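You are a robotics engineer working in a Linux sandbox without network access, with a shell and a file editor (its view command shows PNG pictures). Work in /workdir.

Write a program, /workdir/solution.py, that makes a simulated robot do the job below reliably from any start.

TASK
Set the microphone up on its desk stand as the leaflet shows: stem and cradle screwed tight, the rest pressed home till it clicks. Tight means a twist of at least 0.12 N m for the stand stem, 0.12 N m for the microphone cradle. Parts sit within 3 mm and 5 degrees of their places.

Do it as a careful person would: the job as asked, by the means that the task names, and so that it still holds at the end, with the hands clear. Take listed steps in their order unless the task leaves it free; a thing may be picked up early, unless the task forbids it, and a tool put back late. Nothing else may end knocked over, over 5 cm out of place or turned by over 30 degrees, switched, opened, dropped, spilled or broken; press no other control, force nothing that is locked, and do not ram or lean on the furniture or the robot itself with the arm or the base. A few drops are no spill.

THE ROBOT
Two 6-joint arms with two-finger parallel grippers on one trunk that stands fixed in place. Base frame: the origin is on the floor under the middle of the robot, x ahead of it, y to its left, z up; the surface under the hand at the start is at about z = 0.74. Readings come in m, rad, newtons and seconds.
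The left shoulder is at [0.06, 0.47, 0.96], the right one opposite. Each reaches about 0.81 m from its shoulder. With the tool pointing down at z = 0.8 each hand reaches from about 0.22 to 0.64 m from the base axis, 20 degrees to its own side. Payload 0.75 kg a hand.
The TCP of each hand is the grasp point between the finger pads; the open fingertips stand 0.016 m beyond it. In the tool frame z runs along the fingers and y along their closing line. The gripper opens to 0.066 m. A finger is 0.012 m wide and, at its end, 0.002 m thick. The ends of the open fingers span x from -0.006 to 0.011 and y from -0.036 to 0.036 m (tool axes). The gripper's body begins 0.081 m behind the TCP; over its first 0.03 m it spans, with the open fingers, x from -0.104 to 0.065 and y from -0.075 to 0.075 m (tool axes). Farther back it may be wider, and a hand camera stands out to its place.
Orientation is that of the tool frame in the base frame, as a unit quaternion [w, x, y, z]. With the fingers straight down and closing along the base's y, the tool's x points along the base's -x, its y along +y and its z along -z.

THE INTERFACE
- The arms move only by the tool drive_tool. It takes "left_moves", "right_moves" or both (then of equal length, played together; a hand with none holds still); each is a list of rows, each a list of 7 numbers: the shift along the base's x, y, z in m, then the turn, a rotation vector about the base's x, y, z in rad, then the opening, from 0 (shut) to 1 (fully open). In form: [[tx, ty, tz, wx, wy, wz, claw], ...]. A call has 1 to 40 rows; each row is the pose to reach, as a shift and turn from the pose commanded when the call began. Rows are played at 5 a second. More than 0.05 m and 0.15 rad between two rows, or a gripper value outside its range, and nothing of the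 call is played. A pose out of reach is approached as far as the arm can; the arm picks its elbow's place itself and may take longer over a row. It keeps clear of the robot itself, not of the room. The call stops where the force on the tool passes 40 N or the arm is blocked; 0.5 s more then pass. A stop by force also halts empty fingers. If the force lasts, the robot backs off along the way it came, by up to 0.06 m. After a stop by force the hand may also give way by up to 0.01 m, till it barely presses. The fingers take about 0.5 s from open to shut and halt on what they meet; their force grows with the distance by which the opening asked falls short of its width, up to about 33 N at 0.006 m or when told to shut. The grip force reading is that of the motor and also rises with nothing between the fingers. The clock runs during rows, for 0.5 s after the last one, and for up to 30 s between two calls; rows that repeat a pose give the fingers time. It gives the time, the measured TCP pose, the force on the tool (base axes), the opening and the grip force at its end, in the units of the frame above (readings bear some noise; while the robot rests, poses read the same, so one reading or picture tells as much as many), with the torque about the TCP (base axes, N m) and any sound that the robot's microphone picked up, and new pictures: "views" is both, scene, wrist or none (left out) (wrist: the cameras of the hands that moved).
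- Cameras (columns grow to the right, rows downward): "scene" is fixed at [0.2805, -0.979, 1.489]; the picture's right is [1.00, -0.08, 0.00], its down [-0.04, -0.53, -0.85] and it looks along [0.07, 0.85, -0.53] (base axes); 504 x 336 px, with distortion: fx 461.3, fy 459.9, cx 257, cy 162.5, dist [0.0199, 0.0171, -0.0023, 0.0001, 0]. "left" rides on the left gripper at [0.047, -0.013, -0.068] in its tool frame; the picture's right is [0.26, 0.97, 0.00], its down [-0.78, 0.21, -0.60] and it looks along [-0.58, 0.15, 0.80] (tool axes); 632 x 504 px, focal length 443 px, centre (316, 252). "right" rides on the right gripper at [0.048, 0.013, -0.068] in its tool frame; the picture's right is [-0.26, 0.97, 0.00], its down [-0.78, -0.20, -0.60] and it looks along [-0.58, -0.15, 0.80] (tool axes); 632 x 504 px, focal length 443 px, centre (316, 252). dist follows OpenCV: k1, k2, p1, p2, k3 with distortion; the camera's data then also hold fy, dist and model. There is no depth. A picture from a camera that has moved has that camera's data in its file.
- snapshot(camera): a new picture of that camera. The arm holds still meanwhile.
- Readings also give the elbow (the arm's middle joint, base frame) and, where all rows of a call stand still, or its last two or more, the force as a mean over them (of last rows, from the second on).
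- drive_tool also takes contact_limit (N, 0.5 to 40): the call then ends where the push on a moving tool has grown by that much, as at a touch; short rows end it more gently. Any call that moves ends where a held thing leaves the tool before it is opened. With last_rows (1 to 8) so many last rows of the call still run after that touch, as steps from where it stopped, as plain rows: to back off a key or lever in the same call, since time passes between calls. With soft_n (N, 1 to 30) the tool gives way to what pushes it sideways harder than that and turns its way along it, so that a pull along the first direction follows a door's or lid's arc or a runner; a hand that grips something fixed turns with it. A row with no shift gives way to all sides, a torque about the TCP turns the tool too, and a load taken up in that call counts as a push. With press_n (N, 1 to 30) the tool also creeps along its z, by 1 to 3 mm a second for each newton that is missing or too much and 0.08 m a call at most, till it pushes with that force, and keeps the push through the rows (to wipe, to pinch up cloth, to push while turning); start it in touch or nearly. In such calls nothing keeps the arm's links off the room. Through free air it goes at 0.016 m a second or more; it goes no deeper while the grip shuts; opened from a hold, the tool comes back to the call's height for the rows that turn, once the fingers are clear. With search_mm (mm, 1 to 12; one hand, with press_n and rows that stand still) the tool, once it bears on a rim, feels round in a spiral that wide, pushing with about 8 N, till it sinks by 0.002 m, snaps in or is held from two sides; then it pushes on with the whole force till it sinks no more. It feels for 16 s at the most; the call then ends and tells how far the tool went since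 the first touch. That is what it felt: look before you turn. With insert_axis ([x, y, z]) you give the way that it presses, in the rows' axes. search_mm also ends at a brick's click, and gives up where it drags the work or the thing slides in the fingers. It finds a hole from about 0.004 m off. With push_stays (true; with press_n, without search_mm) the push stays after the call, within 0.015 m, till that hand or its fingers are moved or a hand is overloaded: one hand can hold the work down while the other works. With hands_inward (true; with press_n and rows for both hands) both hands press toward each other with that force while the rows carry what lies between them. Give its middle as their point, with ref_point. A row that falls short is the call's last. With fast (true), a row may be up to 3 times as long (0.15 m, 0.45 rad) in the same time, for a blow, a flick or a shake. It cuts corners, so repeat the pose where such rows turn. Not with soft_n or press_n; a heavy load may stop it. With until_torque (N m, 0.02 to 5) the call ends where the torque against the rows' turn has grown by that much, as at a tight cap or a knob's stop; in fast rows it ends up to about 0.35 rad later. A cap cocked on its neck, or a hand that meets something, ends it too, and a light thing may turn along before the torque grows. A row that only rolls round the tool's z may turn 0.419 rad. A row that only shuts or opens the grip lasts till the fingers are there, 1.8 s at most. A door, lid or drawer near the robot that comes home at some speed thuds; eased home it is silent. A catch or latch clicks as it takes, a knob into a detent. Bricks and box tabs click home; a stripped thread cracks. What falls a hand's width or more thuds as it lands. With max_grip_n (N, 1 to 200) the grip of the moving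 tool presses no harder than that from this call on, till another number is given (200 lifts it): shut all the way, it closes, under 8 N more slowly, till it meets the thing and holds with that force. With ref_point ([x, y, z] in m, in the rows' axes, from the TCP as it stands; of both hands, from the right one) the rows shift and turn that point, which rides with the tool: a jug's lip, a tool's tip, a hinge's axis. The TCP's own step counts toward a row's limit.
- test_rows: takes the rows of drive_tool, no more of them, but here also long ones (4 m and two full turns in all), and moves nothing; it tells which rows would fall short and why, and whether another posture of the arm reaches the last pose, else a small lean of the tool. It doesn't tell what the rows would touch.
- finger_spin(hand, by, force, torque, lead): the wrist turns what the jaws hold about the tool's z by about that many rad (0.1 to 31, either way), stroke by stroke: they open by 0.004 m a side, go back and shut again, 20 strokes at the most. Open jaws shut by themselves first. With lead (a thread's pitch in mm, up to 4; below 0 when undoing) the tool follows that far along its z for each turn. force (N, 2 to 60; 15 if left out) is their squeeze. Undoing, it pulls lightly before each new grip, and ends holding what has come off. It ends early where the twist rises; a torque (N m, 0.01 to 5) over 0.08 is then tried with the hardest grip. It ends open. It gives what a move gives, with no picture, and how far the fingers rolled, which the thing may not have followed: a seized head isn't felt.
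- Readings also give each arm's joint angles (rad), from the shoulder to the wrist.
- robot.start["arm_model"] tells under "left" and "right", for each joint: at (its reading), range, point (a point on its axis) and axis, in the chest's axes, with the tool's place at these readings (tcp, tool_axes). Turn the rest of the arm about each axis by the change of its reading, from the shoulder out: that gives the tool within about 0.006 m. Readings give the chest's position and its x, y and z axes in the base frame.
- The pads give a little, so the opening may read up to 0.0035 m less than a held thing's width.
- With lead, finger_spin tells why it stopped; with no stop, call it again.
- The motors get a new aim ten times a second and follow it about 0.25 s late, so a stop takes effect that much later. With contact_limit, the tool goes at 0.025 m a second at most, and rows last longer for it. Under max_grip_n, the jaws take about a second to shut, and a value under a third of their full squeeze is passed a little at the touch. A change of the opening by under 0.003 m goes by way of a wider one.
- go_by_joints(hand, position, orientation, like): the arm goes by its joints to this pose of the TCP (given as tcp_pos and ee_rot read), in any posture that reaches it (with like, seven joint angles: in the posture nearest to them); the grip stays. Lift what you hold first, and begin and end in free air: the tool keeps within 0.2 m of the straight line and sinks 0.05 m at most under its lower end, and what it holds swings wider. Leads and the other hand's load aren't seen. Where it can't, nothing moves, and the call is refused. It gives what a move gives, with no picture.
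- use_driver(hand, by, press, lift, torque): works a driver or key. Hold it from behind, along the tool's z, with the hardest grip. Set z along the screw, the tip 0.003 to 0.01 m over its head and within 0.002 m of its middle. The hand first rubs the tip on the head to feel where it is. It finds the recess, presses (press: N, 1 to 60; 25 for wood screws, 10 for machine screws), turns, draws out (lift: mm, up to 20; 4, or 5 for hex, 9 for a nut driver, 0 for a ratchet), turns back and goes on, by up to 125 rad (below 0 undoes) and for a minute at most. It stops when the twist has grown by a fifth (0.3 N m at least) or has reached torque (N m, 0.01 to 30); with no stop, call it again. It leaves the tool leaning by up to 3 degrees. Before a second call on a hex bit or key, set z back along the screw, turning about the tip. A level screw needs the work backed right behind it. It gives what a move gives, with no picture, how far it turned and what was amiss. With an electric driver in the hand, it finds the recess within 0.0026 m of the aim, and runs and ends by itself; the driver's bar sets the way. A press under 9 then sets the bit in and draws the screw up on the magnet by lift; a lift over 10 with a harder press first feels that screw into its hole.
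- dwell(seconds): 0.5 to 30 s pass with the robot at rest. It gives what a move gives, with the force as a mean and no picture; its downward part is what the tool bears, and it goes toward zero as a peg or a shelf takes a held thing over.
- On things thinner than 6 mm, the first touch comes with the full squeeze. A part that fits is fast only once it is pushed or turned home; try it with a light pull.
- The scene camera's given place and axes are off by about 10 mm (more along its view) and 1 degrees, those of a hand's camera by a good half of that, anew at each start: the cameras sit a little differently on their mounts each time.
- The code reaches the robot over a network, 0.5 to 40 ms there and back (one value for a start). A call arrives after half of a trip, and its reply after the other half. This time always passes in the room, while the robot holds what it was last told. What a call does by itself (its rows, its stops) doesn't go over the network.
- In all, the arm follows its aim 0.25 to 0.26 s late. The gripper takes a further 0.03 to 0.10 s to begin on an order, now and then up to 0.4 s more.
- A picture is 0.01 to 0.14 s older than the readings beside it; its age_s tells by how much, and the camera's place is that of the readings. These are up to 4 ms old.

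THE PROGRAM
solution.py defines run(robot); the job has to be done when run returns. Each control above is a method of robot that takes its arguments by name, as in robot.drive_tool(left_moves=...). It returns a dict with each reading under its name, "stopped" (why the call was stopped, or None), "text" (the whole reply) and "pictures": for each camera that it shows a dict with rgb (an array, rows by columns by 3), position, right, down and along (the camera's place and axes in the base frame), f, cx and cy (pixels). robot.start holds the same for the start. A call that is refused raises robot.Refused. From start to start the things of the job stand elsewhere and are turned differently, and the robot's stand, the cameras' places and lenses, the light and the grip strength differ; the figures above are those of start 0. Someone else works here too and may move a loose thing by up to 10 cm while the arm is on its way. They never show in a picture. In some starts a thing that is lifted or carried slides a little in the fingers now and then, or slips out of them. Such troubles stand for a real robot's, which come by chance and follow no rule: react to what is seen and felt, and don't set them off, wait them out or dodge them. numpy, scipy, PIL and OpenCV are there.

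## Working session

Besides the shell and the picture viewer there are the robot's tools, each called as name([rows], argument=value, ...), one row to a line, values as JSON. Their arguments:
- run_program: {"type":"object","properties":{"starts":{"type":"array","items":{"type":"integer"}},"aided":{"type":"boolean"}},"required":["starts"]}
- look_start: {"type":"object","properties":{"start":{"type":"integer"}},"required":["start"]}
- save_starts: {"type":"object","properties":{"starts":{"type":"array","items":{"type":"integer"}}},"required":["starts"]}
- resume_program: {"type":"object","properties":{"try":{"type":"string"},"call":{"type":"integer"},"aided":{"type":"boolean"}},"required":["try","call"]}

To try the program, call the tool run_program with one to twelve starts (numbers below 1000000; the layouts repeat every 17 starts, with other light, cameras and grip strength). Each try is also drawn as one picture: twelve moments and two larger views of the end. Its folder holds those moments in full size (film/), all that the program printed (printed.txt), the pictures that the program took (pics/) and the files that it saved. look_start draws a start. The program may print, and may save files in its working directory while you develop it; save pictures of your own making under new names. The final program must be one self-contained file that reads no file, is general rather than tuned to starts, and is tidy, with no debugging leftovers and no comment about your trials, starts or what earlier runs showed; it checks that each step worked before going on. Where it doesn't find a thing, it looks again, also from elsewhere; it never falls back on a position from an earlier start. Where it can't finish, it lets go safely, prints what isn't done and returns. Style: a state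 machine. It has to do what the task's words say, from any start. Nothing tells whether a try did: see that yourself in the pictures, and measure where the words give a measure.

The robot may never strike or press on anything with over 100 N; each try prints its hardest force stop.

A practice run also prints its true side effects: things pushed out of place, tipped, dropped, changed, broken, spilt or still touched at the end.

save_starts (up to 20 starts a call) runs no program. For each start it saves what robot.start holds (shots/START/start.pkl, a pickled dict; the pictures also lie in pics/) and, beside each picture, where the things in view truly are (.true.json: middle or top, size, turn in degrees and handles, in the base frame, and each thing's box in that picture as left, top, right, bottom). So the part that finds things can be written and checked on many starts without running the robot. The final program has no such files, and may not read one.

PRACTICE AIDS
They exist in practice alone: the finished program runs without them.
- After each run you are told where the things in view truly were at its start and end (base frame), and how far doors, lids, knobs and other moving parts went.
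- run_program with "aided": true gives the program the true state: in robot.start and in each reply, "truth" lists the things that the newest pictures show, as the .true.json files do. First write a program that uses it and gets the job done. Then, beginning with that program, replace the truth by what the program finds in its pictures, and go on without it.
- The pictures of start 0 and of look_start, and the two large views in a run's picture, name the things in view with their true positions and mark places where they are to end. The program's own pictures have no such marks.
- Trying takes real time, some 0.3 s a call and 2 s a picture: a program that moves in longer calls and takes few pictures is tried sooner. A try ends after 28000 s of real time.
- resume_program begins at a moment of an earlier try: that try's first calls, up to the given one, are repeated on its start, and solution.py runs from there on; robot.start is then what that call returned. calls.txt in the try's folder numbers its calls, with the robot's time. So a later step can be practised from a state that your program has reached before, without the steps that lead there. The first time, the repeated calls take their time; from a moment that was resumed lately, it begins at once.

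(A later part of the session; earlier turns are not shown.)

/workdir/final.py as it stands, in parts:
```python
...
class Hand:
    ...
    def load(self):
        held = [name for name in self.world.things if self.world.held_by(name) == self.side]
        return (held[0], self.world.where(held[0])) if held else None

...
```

```bash
cd /workdir && cat src/60_room.py src/72_scout.py; cat dev/sg.py dev/sg2.py dev/sg3.py
```

```text
# ---------------------------------------------------------------- keeping clear of things

FINGER_BALLS = np.array([[1, 1, 12.5, 2.5], [7, 1, 12.5, 2.5], [-1, 3.5, 5, 4], [7, 3.5, 5, 4],
                         [-3, 6, -6, 6], [8, 6, -6, 6], [-6, 10.5, -22, 9], [8, 10.5, -22, 9],
                         [-9, 15, -40, 13], [9, 15, -40, 13], [-10, 14, -62, 14], [10, 14, -62, 14]]) * MM
BODY_BALLS = np.array([[x, y, -96, 16] for x in (-14, 14) for y in (-62, -38, -13, 13, 38, 62)]
                      + [[-83, 0, -105, 32], [-45, 0, -115, 26], [52, 0, -77, 22], [38, 0, -102, 20],
                         [0, 0, -128, 36], [0, 0, -165, 34], [0, 0, -200, 34]]) * MM
LOAD_BALLS = {
    "stem": [[0, 0, 12, 15], [0, 0, 35, 10], [0, 0, 55, 10], [0, 0, 73, 9]],
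    "cradle": [[0, 0, 12, 15], [0, 0, 31, 25]],
    "body": [[0, 0, z, 16] for z in (14, 36, 58, 80, 104)],
    "grille": [[0, 0, 17, 20], [0, 0, 34, 19]],
    "shield": ([[0, 0, 14, 7], [0, 0, 33, 11], [0, 0, 54, 11]] + [[0, 0, z, 6] for z in range(75, 170, 15)]
               + [[0, 34 * np.cos(a), 209 + 34 * np.sin(a), 9] for a in np.arange(14) * np.pi / 7]),
}
ROBOT_BODY = Solids([pose((-0.12, 0, 0.6)), pose((-0.2, 0, 1.2))] + [pose(p) for p in SHOULDER.values()],
                    [(0.3, 0.7, 0.235), (0.2, 0.25, 0.5), (0.08, 0.08, 0.12), (0.08, 0.08, 0.12)],
                    [False, False, True, True])
CLUTTER_CORNER, CLUTTER_STEP, CLUTTER_CELLS = np.array([0.1, -0.7, TABLE + 0.005]), 0.01, (80, 141, 34)


def travel_length(change):
    return np.linalg.norm(change * [0.6, 0.6, 0.45, 0.2, 0.2, 0.1], axis=-1)


def passable_part(a, b, passable):
    """The postures on the straight way from a to b up to the first that is not passable, and whether b is reached."""
    Q = np.linspace(a, b, 2 + int(travel_length(b - a) / 0.012))[1:]
    good = passable(Q)
    return Q[:np.argmin(np.r_[good, False])], good.all()


def connect(ends, targets, passable):
    """Grows a tree of ways from each end toward the targets. Returns the first way on which they meet, or None."""
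    trees = [[[end]] for end in ends]

    def grow(tree, target):
        way = tree[np.argmin(travel_length(np.array([way[-1] for way in tree]) - target))]
        Q, reached = passable_part(way[-1], target, passable)
        Q = Q if reached else Q[:len(Q) * 3 // 4]
        tree += [way + [q] for q in Q[::-8]]
        return way + list(Q[-1:]), reached

    for i, target in enumerate([ends[0], *targets]):
        one, _ = grow(trees[i % 2], target)
        other, met = grow(trees[1 - i % 2], one[-1])
        if met:
            return (one + other[-2::-1])[::-1 if i % 2 else 1]
    return None


def shorten(path, passable):
    """Cuts the corners of a way."""
    points = [q for a, b in zip(path, path[1:]) for q in np.linspace(a, b, 2 + int(travel_length(b - a) / 0.05))[1:]]
    short = [path[0]]
    while points:
        far = next((i for i in range(len(points) - 1, 0, -1) if passable_part(short[-1], points[i], passable)[1]), 0)
        short.append(points[far])
        points = points[far + 1:]
    return short


class Room:
    """Distances from an arm to the table, the job's things, the other arm and whatever else stands about."""

    def __init__(self, world):
        self.world, self.hands, self.clutter, self.free = world, {}, None, False
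        self.random = np.random.default_rng(1)

    def map_clutter(self, views):
        """Counts as taken each cell up to 0.18 m over the table that no view saw wholly against bare wood.

        The space round the job's own things is left out.
        """
        world = self.world
        cells = CLUTTER_CORNER + CLUTTER_STEP * grid(*map(np.arange, CLUTTER_CELLS[:2] + (18,)))
        unmapped = [name for name in world.things if not world.held_by(name)
                    and self.to_clutter(SHAPES[name].middle(world.where(name)) * [1, 1, 0] + TABLE * Z) < 0]
        self.free |= (world.solids(set(world.things) - set(unmapped)).distance(cells) < 0.03) | (cells[:, 0] < 0.22)
        for view in views:
            near = apply(inverse(world.camera(view)), cells)
            bare = cv2.morphologyEx(np.uint8(view.wood()), cv2.MORPH_OPEN, round_kernel(4))
            bare = cv2.distanceTransform(cv2.morphologyEx(bare, cv2.MORPH_CLOSE, round_kernel(2)), cv2.DIST_L2, 3)
            radius, shown = view.lookup(bare, view.project(near))
            self.free |= (radius * near[:, 2] / view.focal > 0.7 * CLUTTER_STEP) & shown & (near[:, 2] > 0.05)
        height = (np.cumsum(self.free.reshape(CLUTTER_CELLS[:2] + (18,)), 2) == 0).sum(2)
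        height = ndimage.grey_closing(ndimage.grey_opening(height, 2), 4)
        taken = np.arange(CLUTTER_CELLS[2]) < height[..., None]
        self.clutter = (ndimage.distance_transform_edt(~taken) - ndimage.distance_transform_edt(taken)) * CLUTTER_STEP

    def to_clutter(self, points):
        """The distance from points to the space that is not known to be free."""
        if self.clutter is None:
            return points[..., 2] - (TABLE + 0.26)
        index = (points.reshape(-1, 3) - CLUTTER_CORNER).T / CLUTTER_STEP
        distance = ndimage.map_coordinates(self.clutter, index, order=1, mode="nearest")
        return (distance + np.maximum(index[2] - CLUTTER_CELLS[2], 0) * CLUTTER_STEP).reshape(points.shape[:-1])

    def arm_solids(self, side, q, width):
        """An arm from its elbow on, as boxes and a cylinder."""
        T, points, _ = chain(side, q + self.world.zeros(side))
        along = unit(points[4] - points[2])
        forearm = pose((points[2] + points[4]) / 2, rot(unit(np.cross(Z, along)) * np.arccos(along[2])))
        blocks = np.array([[2, -2, 13, 14, 17], [0, -50, 22, 28, 31], [-20, -105, 96, 78, 30],
                           [50, -80, 25, 25, 25], [0, -175, 38, 38, 60]]) * MM
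        blocks[:2, 3] += width / 2
        solids = Solids([*(T @ pose(blocks[:, :1] * X + blocks[:, 1:2] * Z)), forearm],
                        [*blocks[:, 2:], (0.04, 0.04, 0.18)], [False] * 5 + [True])
        return solids.placed(self.world.stand(side))

    def other_arm(self, side):
        """The other arm as it stands, with what it holds."""
        hand = next(hand for hand in self.hands.values() if hand.side != side)
        solids = self.arm_solids(hand.side, hand.q, hand.width)
        return solids + SHAPES[hand.load[0]].solids.placed(hand.tool @ hand.load[1]) if hand.load else solids

    def unsure(self):
        """The space in which the missing things may stand."""
        lost = self.world.lost.values()
        heights = [max(offset[2, 3] + SHAPES[name].height for name, offset in group.items()) for _, group in lost]
        return Solids([pose(place) for place, _ in lost], [(0.14, 0.14, h) for h in heights], [True] * len(lost))

    def clearance(self, side, Q, width, load=None, touching=(), extra=Solids()):
        """The least distance to any obstacle in each posture.

        load is a held thing's name and its pose in the tool's axes. The fingers' ends and the load may
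        come near the things named in touching, and near the table if "table" is among them.
        """
        world = self.world
        good = within_range(Q)
        out = np.full(len(Q), -1.0)
        if not good.any():
            return out
        T, points, _ = chain(side, Q[good] + world.zeros(side))
        finger = FINGER_BALLS + [0, width / 2, 0, 0]
        balls = np.vstack([finger, finger * [1, -1, 1, 1], BODY_BALLS])
        is_load = np.zeros(len(balls), bool)
        if load:
            held = np.array(LOAD_BALLS[load[0]]) * MM
            balls = np.vstack([balls, np.c_[apply(load[1], held[:, :3]), held[:, 3]]])
            is_load = np.arange(len(balls)) >= len(is_load)
        forearm = points[:, 4:5] + np.linspace(0.15, 1, 6)[:, None] * (points[:, 2:3] - points[:, 4:5])
        centres = apply(world.stand(side), np.concatenate([apply(T, balls[:, :3]), forearm], 1))
        radii, is_load = np.r_[balls[:, 3], [0.036] * 6], np.r_[is_load, [False] * 6]
        may_touch = is_load | np.r_[balls[:, 2] > -0.05, [False] * 6]
        distance = centres[..., 2] - TABLE
        if "table" in touching:
            distance[:, may_touch] = np.where(is_load, 1, radii + 0.005 + 2 * (distance - radii))[:, may_touch]
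        away = [*touching, load and load[0]]
        touched = [name for name in world.things if name not in touching or name == away[-1]]
        for solids, which in ((world.solids(away) + ROBOT_BODY + extra, slice(None)),
                              (world.solids(touched), ~may_touch)):
            some = centres[:, which]
            distance[:, which] = np.minimum(distance[:, which], solids.distance(some.reshape(-1, 3)).reshape(some.shape[:2]))
        out[good] = (np.minimum(distance, self.to_clutter(centres) + 0.01 * may_touch) - radii).min(1)
        return out

    def detours(self, side, ends, count):
        """Random postures about the way between two, most of them higher and nearer to the shoulder."""
        world, random = self.world, self.random
        along = np.clip(random.uniform(-0.3, 1.3, (count, 1)), 0, 1)
        Q = ends[0] + along * (ends[1] - ends[0])
        first, last = world.tool(side, ends)
        turn = unrot(last[:3, :3] @ first[:3, :3].T)
        T = pose(first[:3, 3] + along * (last - first)[:3, 3], np.array([rot(a * turn) for a in along]) @ first[:3, :3])
        T[::2] = world.tool(side, Q[::2])
        reach = random.uniform(0.02, 0.3, (count, 1))
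        shift = reach * unit(random.normal(size=(count, 3)) * 0.7 + Z * 0.8
                             + 0.4 * unit(SHOULDER[side] - T[:, :3, 3]) - 0.4 * T[:, :3, 2])
        yaw, pitch = random.normal(size=(2, count)) * reach[:, 0] * 2
        Q = world.joints(side, pose(T[:, :3, 3] + shift, spin(2, yaw) @ T[:, :3, :3] @ spin(1, pitch / 2)), Q)
        return Q[within_range(Q)]

    def route(self, side, start, goal, width, load=None):
        """Postures between which straight moves of the joints are clear, or None. A load is tipped little."""
        world = self.world
        ends = np.array([np.clip(start, JOINT_LOW + 1e-3, JOINT_HIGH - 1e-3), goal])
        tools = world.tool(side, ends)
        extra = self.other_arm(side) + self.unsure()
        at_ends = self.clearance(side, ends, width, load, (), extra)

        def passable(Q):
            T = world.tool(side, Q)
            gone = np.linalg.norm(T[:, None, :3, 3] - tools[:, :3, 3], axis=2)
            needed = np.minimum(margin, (at_ends - 0.002 + 8 * margin * gone).min(1))
            good = self.clearance(side, Q, width, load, (), extra) >= needed
            return good & (lean_of(T @ load[1]) < lean_of(tools @ load[1]).max() + tip) if load else good

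        for margin, tip in ((0.018, 0.35), (0.018, 0.8), (0.01, 1.6)):
            Q = self.detours(side, ends, 600)
            if path := connect(ends, Q[passable(Q)][:200], passable):
                return shorten(shorten(path, passable)[::-1], passable)[::-1]
        return None
# ---------------------------------------------------------------- finding the things

WORK_MIDDLE = np.array([0.46, 0.0, TABLE])
WORK_SPAN = (0.24, 0.32)


def turned(step, end=2 * np.pi):
    return pose(R=spin(2, np.arange(0, end, step)))


class Scout:
    """Chooses where to look from, and finds the things."""

    def __init__(self, world, room, hands):
        self.world, self.room, self.hands = world, room, hands
        self.random = np.random.default_rng(2)

    def park(self, hand):
        side = np.sign(SHOULDER[hand.side][1])
        goal = hand.joints(pose((0.26, 0.48 * side, TABLE + 0.37), pointing(-0.9 * side, 0.2)), np.zeros(6))
        if np.abs(goal - hand.q).max() > 0.1:
            hand.travel(goal)

    def use(self, hand):
        """Gets the other hand out of the way."""
        for other in self.hands.values():
            if other is not hand:
                self.park(other)
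        return hand

    def overviews(self, hand, aim, ranges, count=4000):
        """Clear postures from which the camera looks down at about the aim."""
        toward = aim - SHOULDER[hand.side]
        heading = np.arctan2(toward[1], toward[0]) + self.random.uniform(-1.3, 1.3, count)
        along = pointing(heading, self.random.uniform(0.15, 0.85, count))[..., 2]
        R = pointing(heading, np.arccos(-along[:, 2]), self.random.uniform(-1.1, 1.1, count))
        R = R @ spin(2, yaw_of(self.world.mount(hand.side)))
        distance = self.random.uniform(*ranges, (count, 1))
        eyes = aim + self.random.normal(size=(count, 3)) * [0.2, 0.2, 0] * distance - along * distance
        Q = hand.joints(pose(eyes, R) @ inverse(self.world.mount(hand.side)), np.zeros(6))[eyes[:, 0] > 0.2]
        Q = Q[within_range(Q) & (Q[:, 4] > 0.35) & (np.abs(Q[:, 3]) < 1.3) & (Q[:, 2] > 0.55)][:600]
        return Q[self.room.clearance(hand.side, Q, hand.width, hand.load, extra=self.room.unsure()) > 0.025]

    def tour(self, hand, aim, cells, seen, count, ranges):
        """Takes pictures of the aim from unlike postures, covering the cells that were seen least."""
        if not hand.load and hand.claw < 1:
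            hand.grip(FULL_OPENING)
        Q = self.overviews(hand, aim, ranges)
        if not len(Q):
            return []
        tools = self.world.tool(hand.side, Q)
        covered = hand.sees(tools, cells)
        centred = hand.sees(tools, aim + grid([-0.05, 0.05], [-0.05, 0.05], [0.01])).mean(1)
        views, weight = [], [2, 2, 1.5, 1.5, 1.5, 0.7]
        for _ in range(count):
            earlier = np.array([view.q for view in self.world.views[-20:] if view.side == hand.side] + [hand.q])
            unlike = np.linalg.norm((Q[:, None] - earlier) * weight, axis=2)
            gain = covered @ 0.5 ** seen / (0.5 ** seen).sum()
            best = np.argmax(2 * gain + 0.5 * np.minimum(unlike.min(1), 1.6) - 0.12 * unlike[:, -1] + 2 * centred)
            hand.travel(Q[best])
            views.append(hand.view())
            seen += covered[best]
        return views

    def survey(self):
        """Looks the table over with both hands, corrects the arms' readings and finds the things."""
        world = self.world
        world.forget()
        aim, views = WORK_MIDDLE, []
        offsets = grid(*(np.linspace(-s, s, 9) for s in WORK_SPAN), [0.03])
        seen = np.zeros(len(offsets))
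        for hand in self.hands.values():
            self.use(hand)
            own = []
            for count in (2, 5):
                own += self.tour(hand, aim, aim * [0, 1, 0] + WORK_MIDDLE + offsets, seen, count, (0.34, 0.52))
                discs = [(world.camera(view) @ disc.T)[:3, 3] for view in views + own if (disc := world.spot_disc(view))]
                aim = np.r_[np.median(discs, 0)[:2], TABLE] if discs else aim
            if not world.fit_mount(own):
                raise Trouble(f"the {hand.side} camera does not show its fingers")
            views += own
        agreed = world.anchor(views)
        if min(sum(view.side == side for view in agreed) for side in self.hands) < 4:
            raise Missing("base")
        place = world.where("base")[:3, 3]
        del world.things["base"]
        world.put("base", world.search(SHAPES["base"], views, turned(0.1), place[None])[0], spread=FRESH)
        world.observe(views)
        middle = WORK_MIDDLE + place * Y
        for name in ("shield", "cradle", "grille", "body", "stem"):
            world.lost[name] = middle, dict.fromkeys([name] + ["holder"] * (name == "shield"), pose())
            self.adopt(name, views, self.best_fit(name, views, [self.standing(name, views, middle, WORK_SPAN)]), CLEARLY_SEEN)
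        world.observe(views, (3,))
        self.room.map_clutter(views)

    def standing(self, name, views, middle, span):
        """The likeliest pose of a thing that stands upright within span of the middle, and what it rests on."""
        world = self.world
        rough = SHAPES[{"shield": "rod", "base": "disc"}.get(name, name)]
        T, = world.search(rough, views, pose()[None], world.free_places(middle, span, 0.004))
        if rough is not SHAPES[name]:
            T, = world.search(SHAPES[name], views, turned(0.05), T[:3, 3] + grid(*[[-0.002, 0, 0.002]] * 2, [0]))
        return T, ON_TABLE if T[2, 3] == TABLE else FALLEN

    def guesses(self, name, views, middle, span):
        """The ways in which a missing thing may have come to rest: upright, in its holder, on the stand or fallen."""
        world, shape = self.world, SHAPES[name]
        yield self.standing(name, views, middle, span)
        if name == "shield" and "holder" in world.things:
            yield world.where("holder"), ON_STAND
        if name in PARTS and "base" in world.things and PARTS[name].partner in world.group("base"):
            heights = grid([0], [0], np.arange(0, PARTS[name].entry + 0.003, 0.002))
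            yield world.search(shape, views, world.where("base")[None] @ PARTS[name].seat, heights)[0], ON_STAND
        for pitch in FALLEN_PITCHES.get(name, ()):
            stances = turned(0.26 if pitch < np.pi else 7) @ shape.stance(pitch)
            for T in world.search(shape, views, stances, world.free_places(middle, span, 0.006), 5, 6):
                yield world.polish(shape, views, T, self.random), FALLEN

    def best_fit(self, name, views, guesses):
        """Fits a missing thing to the views from each guess. Returns the best fit's quality, pose and rest."""
        world, fits = self.world, []
        known = dict(world.things)
        for T, rest in guesses:
            self.suppose(name, views, T, rest)
            fits.append((world.shows(views, name) or 0, world.where(name), rest))
            world.things = dict(known)
        world.observe(views, (4,))
        return max(fits, key=lambda fit: fit[0])

    def suppose(self, name, views, T, rest):
        world = self.world
        world.put(name, T, rest, spread=FRESH if rest == ON_TABLE else 4)
        for other, offset in world.lost[name][1].items():
            if rest == ON_TABLE or name == "base":
                world.fix(other, name, offset)
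        world.observe(views, (5, 4))

    def adopt(self, name, views, fit, least):
        """Notes a missing thing's place if the fit's quality is at least so good."""
        if fit[0] > least:
            self.suppose(name, views, *fit[1:])
            del self.world.lost[name]
        return fit[0] > least

    def look_round(self, name, aim, span, count, ranges, turn=0):
        """Takes pictures of the table about an aim and fits a missing thing to them. Returns the views and the fit."""
        hands = sorted(self.hands.values(), key=lambda hand: (bool(hand.load), np.linalg.norm(SHOULDER[hand.side] - aim)))
        cells = aim + grid(*[np.linspace(-span, span, 7)] * 2, [0.03])
        views = self.tour(self.use(hands[turn]), aim, cells, np.zeros(len(cells)), count, ranges)
        if not views:
            return views, (0,)
        self.world.observe(views)
        return views, self.best_fit(name, views, self.guesses(name, views, aim, (span, span)))

    def find(self, name):
        """Looks for a missing thing, from farther afield each time, and checks from close by what looks like it."""
        middle = np.r_[self.world.lost[name][0][:2], TABLE]
        for attempt, span in enumerate((0.15, 0.22, 0.35)):
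            views, fit = self.look_round(name, middle, span, 3 + attempt, (0.3 + 0.03 * attempt, 0.48), attempt % 2)
            if fit[0] > SEEN:
                place = SHAPES[name].middle(fit[1])
                self.world.lost[name] = np.r_[place[:2], self.world.lost[name][0][2]], self.world.lost[name][1]
                if fit[0] < SURELY_SEEN or fit[2] == FALLEN:
                    near = 0.18 + SHAPES[name].height / 2
                    close, check = self.look_round(name, np.r_[place[:2], TABLE], 0.036, 3, (near, near + 0.1))
                    views, fit = views + close, check if close else fit
                if self.adopt(name, views, fit, (SEEN + CLEARLY_SEEN) / 2):
                    return self.room.map_clutter(views)
        raise NotFound(f"the {name} cannot be found")

    def inspect(self, name):
        """Looks at a part on the stand from two sides, and whether the things about are still in their places."""
        world, T = self.world, self.world.where(name)
        hand = min(self.hands.values(), key=lambda hand: np.linalg.norm(hand.tool[:3, 3] - T[:3, 3]))
        points = np.vstack([T[:3, 3] + grid([0], [0], [0, 0.05]), apply(world.where("base"), grid([-0.04, 0.06], [-0.04, 0.04], [0.01]))])
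        views = self.tour(hand, points[:3].mean(0), points, np.zeros(len(points)), 2, (0.24, 0.34))
        if not views:
            raise Trouble(f"the {name} cannot be looked at")
        on_base = inverse(world.where("base")) @ T
        self.fit(views[0], "base")
        world.renew(name, world.where("base") @ on_base)
        self.fit(views[0], name)
        world.observe(views, (4, 3))
        if (world.shows(views, name) or 0) < SEEN:
            raise Missing(name)
        for other in set(world.things) - {"holder", name, *world.group("base")}:
            if (world.shows(views, other) or 1) < SEEN / 2:
                world.lose(other, world.where(other)[:3, 3])

    def peek(self, hand, T, name, points):
        """Looks past the load at points of a thing, from a clear pose near to a tool pose."""
        shift = self.random.normal(size=(3000, 3)) * self.random.uniform(0, 0.06, (3000, 1))
        pitch, yaw = self.random.uniform(-0.1, 0.7, 3000), self.random.normal(size=3000) * 0.15
        tools = pose(T[:3, 3] + shift, spin(2, yaw) @ T[:3, :3] @ spin(1, pitch))
        Q = hand.joints(tools, hand.joints(T, np.zeros(6)))
        steep = np.minimum(unit((tools @ self.world.mount(hand.side))[:, :3, 3] - points.mean(0))[:, 2], 0.8)
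        score = hand.sees(tools, points).mean(1) + 1.2 * steep
        score -= 3 * np.linalg.norm(shift, axis=1) + 0.4 * np.hypot(pitch, yaw)
        best = np.argsort(np.where(within_range(Q) & (Q[:, 2] > 0.5), -score, 9))[:400]
        clear = self.room.clearance(hand.side, Q[best], hand.width, hand.load) > 0.015
        if not clear.any():
            raise Trouble(f"the {name} cannot be looked at")
        hand.travel(Q[best[clear][0]])
        self.glance(hand, name, hand.load[0])

    def glance(self, hand, *names):
        """Takes a close picture and fits a thing to it, and the others named if they are in view."""
        self.fit(hand.view(), *names)

    def fit(self, view, *names):
        for name in names:
            if (name == names[0] or self.world.in_view(view, name)) and not self.world.refit(view, name):
                raise Missing(name)
exec(open('/workdir/dev/fake.py').read().split("def room_free")[0])
def setup(layout):
    job=Job(FR());w=job.world;room=job.room;P=shot_truth(layout)
    for n in('base','holder'): w.put(n,P[n])
    if job.planner.upright_ease(w.where('base'))<.2:
        room.clutter=np.ones(CLUTTER_CELLS);w.renew('base',shifted(w.where('base'),job.planner.base_shift()))
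    for n in('stem','cradle','body','grille'): w.fix(n,'base',PARTS[n].seat)
    w.fix('shield','holder',pose())
    c=CLUTTER_CORNER+CLUTTER_STEP*grid(*map(np.arange,CLUTTER_CELLS));b=P['base'][:3,3];d=c-b
    taken=(((c[:,0]>b[0]+.23)|((d[:,1]>.37)&(abs(d[:,0]-.04)<.08))|((d[:,1]<-.24)&(d[:,2]<(-.22-d[:,1])*1.5)))&(c[:,2]<TABLE+.18)|(np.hypot(d[:,0]-.01,d[:,1]-.29)<.028)&(d[:,2]<.11)).reshape(CLUTTER_CELLS)
    room.clutter=(ndimage.distance_transform_edt(~taken)-ndimage.distance_transform_edt(taken))*CLUTTER_STEP
    return job
if __name__=='__main__':
  for L in eval(sys.argv[1]):
    job=setup(L);pl=job.planner;T=job.world.where('shield');print(L,T[:2,3].round(2),np.degrees(yaw_of(T)).round())
    for h,t in eval(sys.argv[2]):
        g=Grip(h,t,0,4);out=[]
        for hand in job.hands.values():
            f=lambda a:' '.join('%4.2f'%x if x>0 else '  - ' for x in a)
            out.append('%s pick %s place %s'%(hand.side[0],f(pl.rate_picks(hand,'shield',T,g.holds())),f(pl.seatable(hand,'shield',g))))
        print('   ',h,t,' | '.join(out))
exec(open('/workdir/dev/sg.py').read().split("if __name__")[0])
for L in range(17):
    job=setup(L);pl=job.planner;T=job.world.where('shield');print(L,T[:2,3].round(2),np.degrees(yaw_of(T)).round(),end=' ')
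    for hand in job.hands.values():
        out=[]
        for gs in (PARTS['shield'].grips[:2],PARTS['shield'].grips[2:4],PARTS['shield'].grips[4:6]):
            P=np.array([pl.rate_picks(hand,'shield',T,g.holds()) for g in gs]);S=np.array([pl.seatable(hand,'shield',g) for g in gs])
            out.append('%4.2f/%4.2f/%4.2f'%tuple(max(0,x) for x in(P.max(),S.max(),np.minimum(P,S).max())))
        print('|',hand.side[0],*out,end=' ')
    h,hold=pl.pick('shield');print(h.side[0],round(pad_height(hold),3))
exec(open('/workdir/dev/sg.py').read().split("if __name__")[0])
np.set_printoptions(precision=2,suppress=True,linewidth=200)
for L in eval(sys.argv[1]):
    job=setup(L);pl=job.planner;w=job.world;hand=job.hands['right'];print(L,w.where('base')[:2,3].round(3))
    for h,t in eval(sys.argv[2]):
        g=Grip(h,t,0,2);hold=g.holds()[0];part=PARTS['shield']
        tools=w.where('base')@part.seat@pose(R=spin(2,np.pi))@hold
        Q=hand.joints(tools,np.zeros(6));out=[]
        for T in (tools,shifted(tools,Z*(part.entry+HOVER)),backed(tools,.03),backed(tools)):
            P=hand.joints(T,Q);out.append('e%.2f f%.0f'%(ease(P),1e3*job.room.clearance('right',P[None],opening_for('shield',hold),None,('shield',))[0]))
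        print('  ',h,t,Q,out,pl.seatable(hand,'shield',g).max().round(2))
```

```bash
cd /workdir && export OMP_NUM_THREADS=1 OPENBLAS_NUM_THREADS=1; python - <<'E'
import json,glob
for L in range(17):
    f=glob.glob(f'shots/{L}/pics/*scene*.true.json')
    if not f: print(L,'none');continue
    d=json.load(open(f[0]))
    if L==0: print(json.dumps(d)[:2500])
    it=d if isinstance(d,list) else d.get('things',d)
    print(L,[(t['name'],t.get('turn') or t.get('turn_deg') or t.get('yaw')) for t in it if any(k in t['name'] for k in('shield','base'))])
E
cat dev/fake.py; cat dev/fall.py
```

```text
{"time_s": 0.0, "things": [{"name": "stand stem", "centre": [0.481, 0.239, 0.78], "size": [0.028, 0.028, 0.081], "yaw": -10.0, "tilt": 0, "foot_top_z": [0.74, 0.821], "box": [288, 131, 298, 157]}, {"name": "microphone cradle", "centre": [0.312, -0.148, 0.763], "size": [0.044, 0.043, 0.046], "yaw": 145.0, "tilt": 0, "foot_top_z": [0.74, 0.786], "box": [236, 219, 255, 244]}, {"name": "microphone body", "centre": [0.344, -0.064, 0.799], "size": [0.03, 0.029, 0.119], "yaw": 163.0, "tilt": 0, "foot_top_z": [0.74, 0.859], "box": [250, 178, 263, 220]}, {"name": "mesh grille", "centre": [0.54, 0.062, 0.766], "size": [0.036, 0.036, 0.052], "yaw": -33.0, "tilt": 0, "foot_top_z": [0.74, 0.792], "box": [316, 168, 330, 189]}, {"name": "pop shield", "centre": [0.413, 0.164, 0.869], "size": [0.016, 0.084, 0.243], "yaw": -58.0, "tilt": 0, "foot_top_z": [0.748, 0.991], "box": [265, 90, 288, 162]}, {"name": "shield holder", "centre": [0.413, 0.164, 0.752], "size": [0.048, 0.048, 0.024], "yaw": -58.0, "tilt": 0, "foot_top_z": [0.74, 0.764], "box": [263, 157, 286, 173]}, {"name": "new valve", "centre": [0.45, 0.32, 0.791], "size": [0.032, 0.031, 0.085], "yaw": -90.0, "tilt": 0, "foot_top_z": [0.748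, 0.833], "box": [276, 116, 286, 138]}, {"name": "thumb nut", "centre": [0.456, 0.427, 0.892], "size": [0.025, 0.024, 0.016], "yaw": -90.0, "tilt": 0, "foot_top_z": [0.884, 0.9], "box": [275, 82, 284, 89]}, {"name": "stand base", "centre": [0.44, 0.022, 0.758], "size": [0.126, 0.11, 0.036], "yaw": -90.0, "tilt": 0, "foot_top_z": [0.74, 0.776], "box": [269, 178, 309, 209]}, {"name": "cassette album", "centre": [0.435, -0.335, 0.774], "size": [0.109, 0.017, 0.069], "yaw": -22.0, "tilt": 0, "foot_top_z": [0.74, 0.809], "box": [283, 265, 339, 307]}, {"name": "valve holder", "centre": [0.45, 0.32, 0.751], "size": [0.056, 0.056, 0.022], "yaw": -90.0, "tilt": 0, "foot_top_z": [0.74, 0.762], "box": [270, 132, 290, 146]}, {"name": "brown mailer left inner wall", "centre": [0.265, -0.373, 0.741], "handles": [[0.265, -0.344, 0.741]], "moves": "turns", "axis": [1.0, 0.0, 0.0], "pivot": [0.265, -0.41, 0.741], "now": 0.0, "shut_open": [90.0, 0.0], "box": [201, 300, 256, 333]}, {"name": "valve guard", "centre": [0.456, 0.495, 0.859], "size": [0.16, 0.052, 0.049], "yaw": -90.0, "tilt": 0, "foot_top_z": [0.835, 0.884], "box": [268, 71, 288, 95]}, {"name": "milky valve", "centre": [0.456, 0.469, 0.828], "size": [0.032, 0.031, 0.085], "yaw": -90.0, "tilt": 0, "foot_top_z": [0.786, 0.871]}, {"name": "p
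0 [('pop shield', -58.0), ('shield holder', -58.0), ('stand base', -90.0)]
1 [('pop shield', -68.0), ('stand base', -90.0), ('shield holder', -68.0)]
2 [('pop shield', -48.0), ('shield holder', -48.0), ('stand base', -90.0)]
3 [('pop shield', -68.0), ('stand base', -90.0), ('shield holder', -68.0)]
4 [('pop shield', -33.0), ('stand base', -90.0), ('shield holder', -33.0)]
5 [('pop shield', -56.0), ('stand base', -90.0), ('shield holder', -56.0)]
6 [('pop shield', -70.0), ('stand base', -90.0), ('shield holder', -70.0)]
7 [('pop shield', -31.0), ('shield holder', -31.0), ('stand base', -90.0)]
8 [('pop shield', -39.0), ('stand base', -90.0), ('shield holder', -39.0)]
9 [('pop shield', -27.0), ('shield holder', -27.0), ('stand base', -90.0)]
10 [('pop shield', -60.0), ('stand base', -90.0), ('shield holder', -60.0)]
11 [('pop shield', -7.0), ('shield holder', -7.0), ('stand base', -90.0)]
12 [('pop shield', -67.0), ('shield holder', -67.0), ('stand base', -90.0)]
13 [('pop shield', -22.0), ('stand base', -90.0), ('shield holder', -22.0)]
14 [('pop shield', -43.0), ('shield holder', -43.0), ('stand base', -90.0)]
15 [('pop shield', -35.0), ('shield holder', -35.0), ('stand base', -90.0)]
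16 [('pop shield', -76.0), ('stand base', -90.0), ('shield holder', -76.0)]
# kinematic dry run of the state machine: fake.py layouts [seed] ; seed>0 moves things
exec(open('/workdir/dev/lib.py').read())
exec(open('/workdir/src/80_job.py').read())
V0,D0=thaw('/workdir/runs/036_start11')
import traceback
class FR:
    class Refused(Exception): pass
    start=pickle.load(open('/workdir/shots/0/start.pkl','rb'))
def room_free(d,r): return d[0]<.22-r and d[1]<.37-r and d[1]>-.24+r and np.hypot(d[0]-.01,d[1]-.29)>.04+r
def dry(layout,seed=0,hook=None,verbose=False):
    job=Job(FR());w=job.world;room=job.room;P=shot_truth(layout);rng=np.random.default_rng(seed*100+layout);notes=[];stat=dict(rows=0,minfree=1,where='')
    for n in('base','holder','stem','cradle','body','grille'): w.put(n,P[n])
    w.fix('shield','holder',pose())
    if seed:
        for n in rng.choice(['base','holder','stem','cradle','body','grille'],2,replace=False):
            for _ in range(100):
                a=rng.uniform(0,7);T=shifted(w.where(n),rng.uniform(.04,.1)*np.array([np.cos(a),np.sin(a),0]))
                if w.solids(w.group(n)).distance(T[None,:3,3]+.01*Z)[0]>(.09 if n=='base' else .05) and room_free(T[:3,3]-P['base'][:3,3],.07 if n=='base' else .03) and .26<T[0,3]<(.52 if n=='base' else .64): w.renew(n,T);notes.append('moved %s %s'%(n,T[:2,3].round(2)));break
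    c=CLUTTER_CORNER+CLUTTER_STEP*grid(*map(np.arange,CLUTTER_CELLS));b=P['base'][:3,3];d=c-b;taken=(((c[:,0]>b[0]+.23)|((d[:,1]>.37)&(abs(d[:,0]-.04)<.08))|((d[:,1]<-.24)&(d[:,2]<(-.22-d[:,1])*1.5)))&(c[:,2]<TABLE+.18)|(np.hypot(d[:,0]-.01,d[:,1]-.29)<.028)&(d[:,2]<.11)).reshape(CLUTTER_CELLS)
    room.clutter=(ndimage.distance_transform_edt(~taken)-ndimage.distance_transform_edt(taken))*CLUTTER_STEP
    turned_={'a':0}
    def patch(h):
        def follow(Q,push=0,hold=0,**k):
            Q=np.array(Q);assert np.isfinite(Q).all()
            if not within_range(Q).all(): notes.append('RANGE %s %s %s'%(stat['state'],job.name,Q[~within_range(Q)][0].round(2)))
            t=[job.name,'base','table']+([job.part.partner,'holder'] if job.name else [])
            free=room.clearance(h.side,Q[within_range(Q)],h.width,h.load,t,room.other_arm(h.side) if stat['state']!='hand_over' else Solids())
            if len(free) and free.min()<stat['minfree']: stat['minfree']=free.min();stat['where']='%s %s %s'%(stat['state'],job.name,[f.name for f in traceback.extract_stack()[-4:-1]])
            h.q=Q[-1];stat['rows']+=len(Q)+hold+2.5
            if h.load and stat['state']=='press' and job.off_seat()[2,3]<.001:
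                h.clicked=True;h.q=h.joints(job.aim(0))
            return dict(stopped=None)
        def grip(x):
            h.claw=min(1,x/FULL_OPENING);stat['rows']+=5
            n='base' if stat['state']=='draw_base_near' else job.name;h.width=x or (h.width if h.load else width_in(n,inverse(w.where(n))@h.tool)-.001)
            return dict(stopped=None)
        def roll(a,step,hold=0,**k):
            h.q=h.q+np.eye(6)[5]*a;stat['rows']+=abs(a)/step+hold+2.5;h.twist=.3
            if k:
                turned_['a']+=a
                if turned_['a']>24:
                    turned_['a']=0;h.q=h.q-np.eye(6)[5]*a/2;w.put(job.name,job.seat(),ON_STAND);return dict(stopped='torque')
            return dict(stopped=None)
        h.follow,h.grip,h.roll,h.view=follow,grip,roll,lambda:w.views[0]
    for h in job.hands.values(): patch(h)
    job.scout.fit=w.refit=lambda *a:None;w.observe=lambda *a:None;w.shows=lambda *a:1;job.scout.survey=lambda:None
    for n in 'survey find draw_base_near pick hand_over carry enter start_thread screw press check recover finish put_down give_up'.split():
        if hasattr(job,n):
            def g(n=n,f=getattr(job,n)):
                stat['state']=n
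                if verbose: print(n,job.name,job.hand and job.hand.side,file=sys.stderr)
                if n in('draw_base_near','hand_over','put_down','give_up'): notes.append(n+' '+str(job.name))
                if n=='recover': notes.append('TROUBLE %s: %s'%(job.name,OUT.getvalue().strip().split('Trouble:')[-1]))
                if n=='screw': notes.append('stroke %s'%((s:=job.planner.stroke(job.name)) and '%s %.1f'%(s[0].side[0],s[2]-s[1])))
                if hook: hook(job,n,rng,notes)
                try: return f()
                except Trouble: raise
                except Exception: traceback.print_exc();raise
            setattr(job,n,g)
    import io,contextlib;t=time.time();OUT=io.StringIO()
    with contextlib.redirect_stdout(OUT): job.run()
    print(layout,seed,'OK' if set(job.stage.values())=={CHECKED} else 'FAIL','%.0fs cpu %.0fs'%(stat['rows']/5,time.time()-t),'free %.0f at %s'%(stat['minfree']*1e3,stat['where']),'; '.join(dict.fromkeys(notes)),flush=True)
    return job
if __name__=='__main__':
    for seed in eval(sys.argv[2]) if len(sys.argv)>2 else [0]:
        for L in eval(sys.argv[1]): dry(L,seed,verbose=len(sys.argv)>3)
__name__='x';exec(open('/workdir/dev/fake.py').read())
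def hook(job,n,rng,notes):
    w=job.world;done=job.__dict__.setdefault('fell',set())
    if n=='pick' and job.name not in done:
        name=job.name;done.add(name);p=w.where(name)[:3,3];del w.things[name];sh=SHAPES[name]
        for _ in range(300):
            pitch=rng.choice(FALLEN_PITCHES[name]);a=rng.uniform(0,7)
            T=pose(p+rng.uniform(.03,.12)*np.array([np.cos(a),np.sin(a),0]),spin(2,rng.uniform(0,7)))@sh.stance(pitch)
            b=np.array(LOAD_BALLS[name])*MM;c=apply(T,b[:,:3])
            if (w.solids().distance(c)>b[:,3]).all() and c[:,0].min()>.22 and c[:,0].max()<.68: break
        w.put(name,T,FALLEN);notes.append('|%s %.1f %s'%(name,pitch,T[:2,3].round(2)))
for seed in eval(sys.argv[2]):
    for L in eval(sys.argv[1]): dry(L,seed,hook,len(sys.argv)>3)
```

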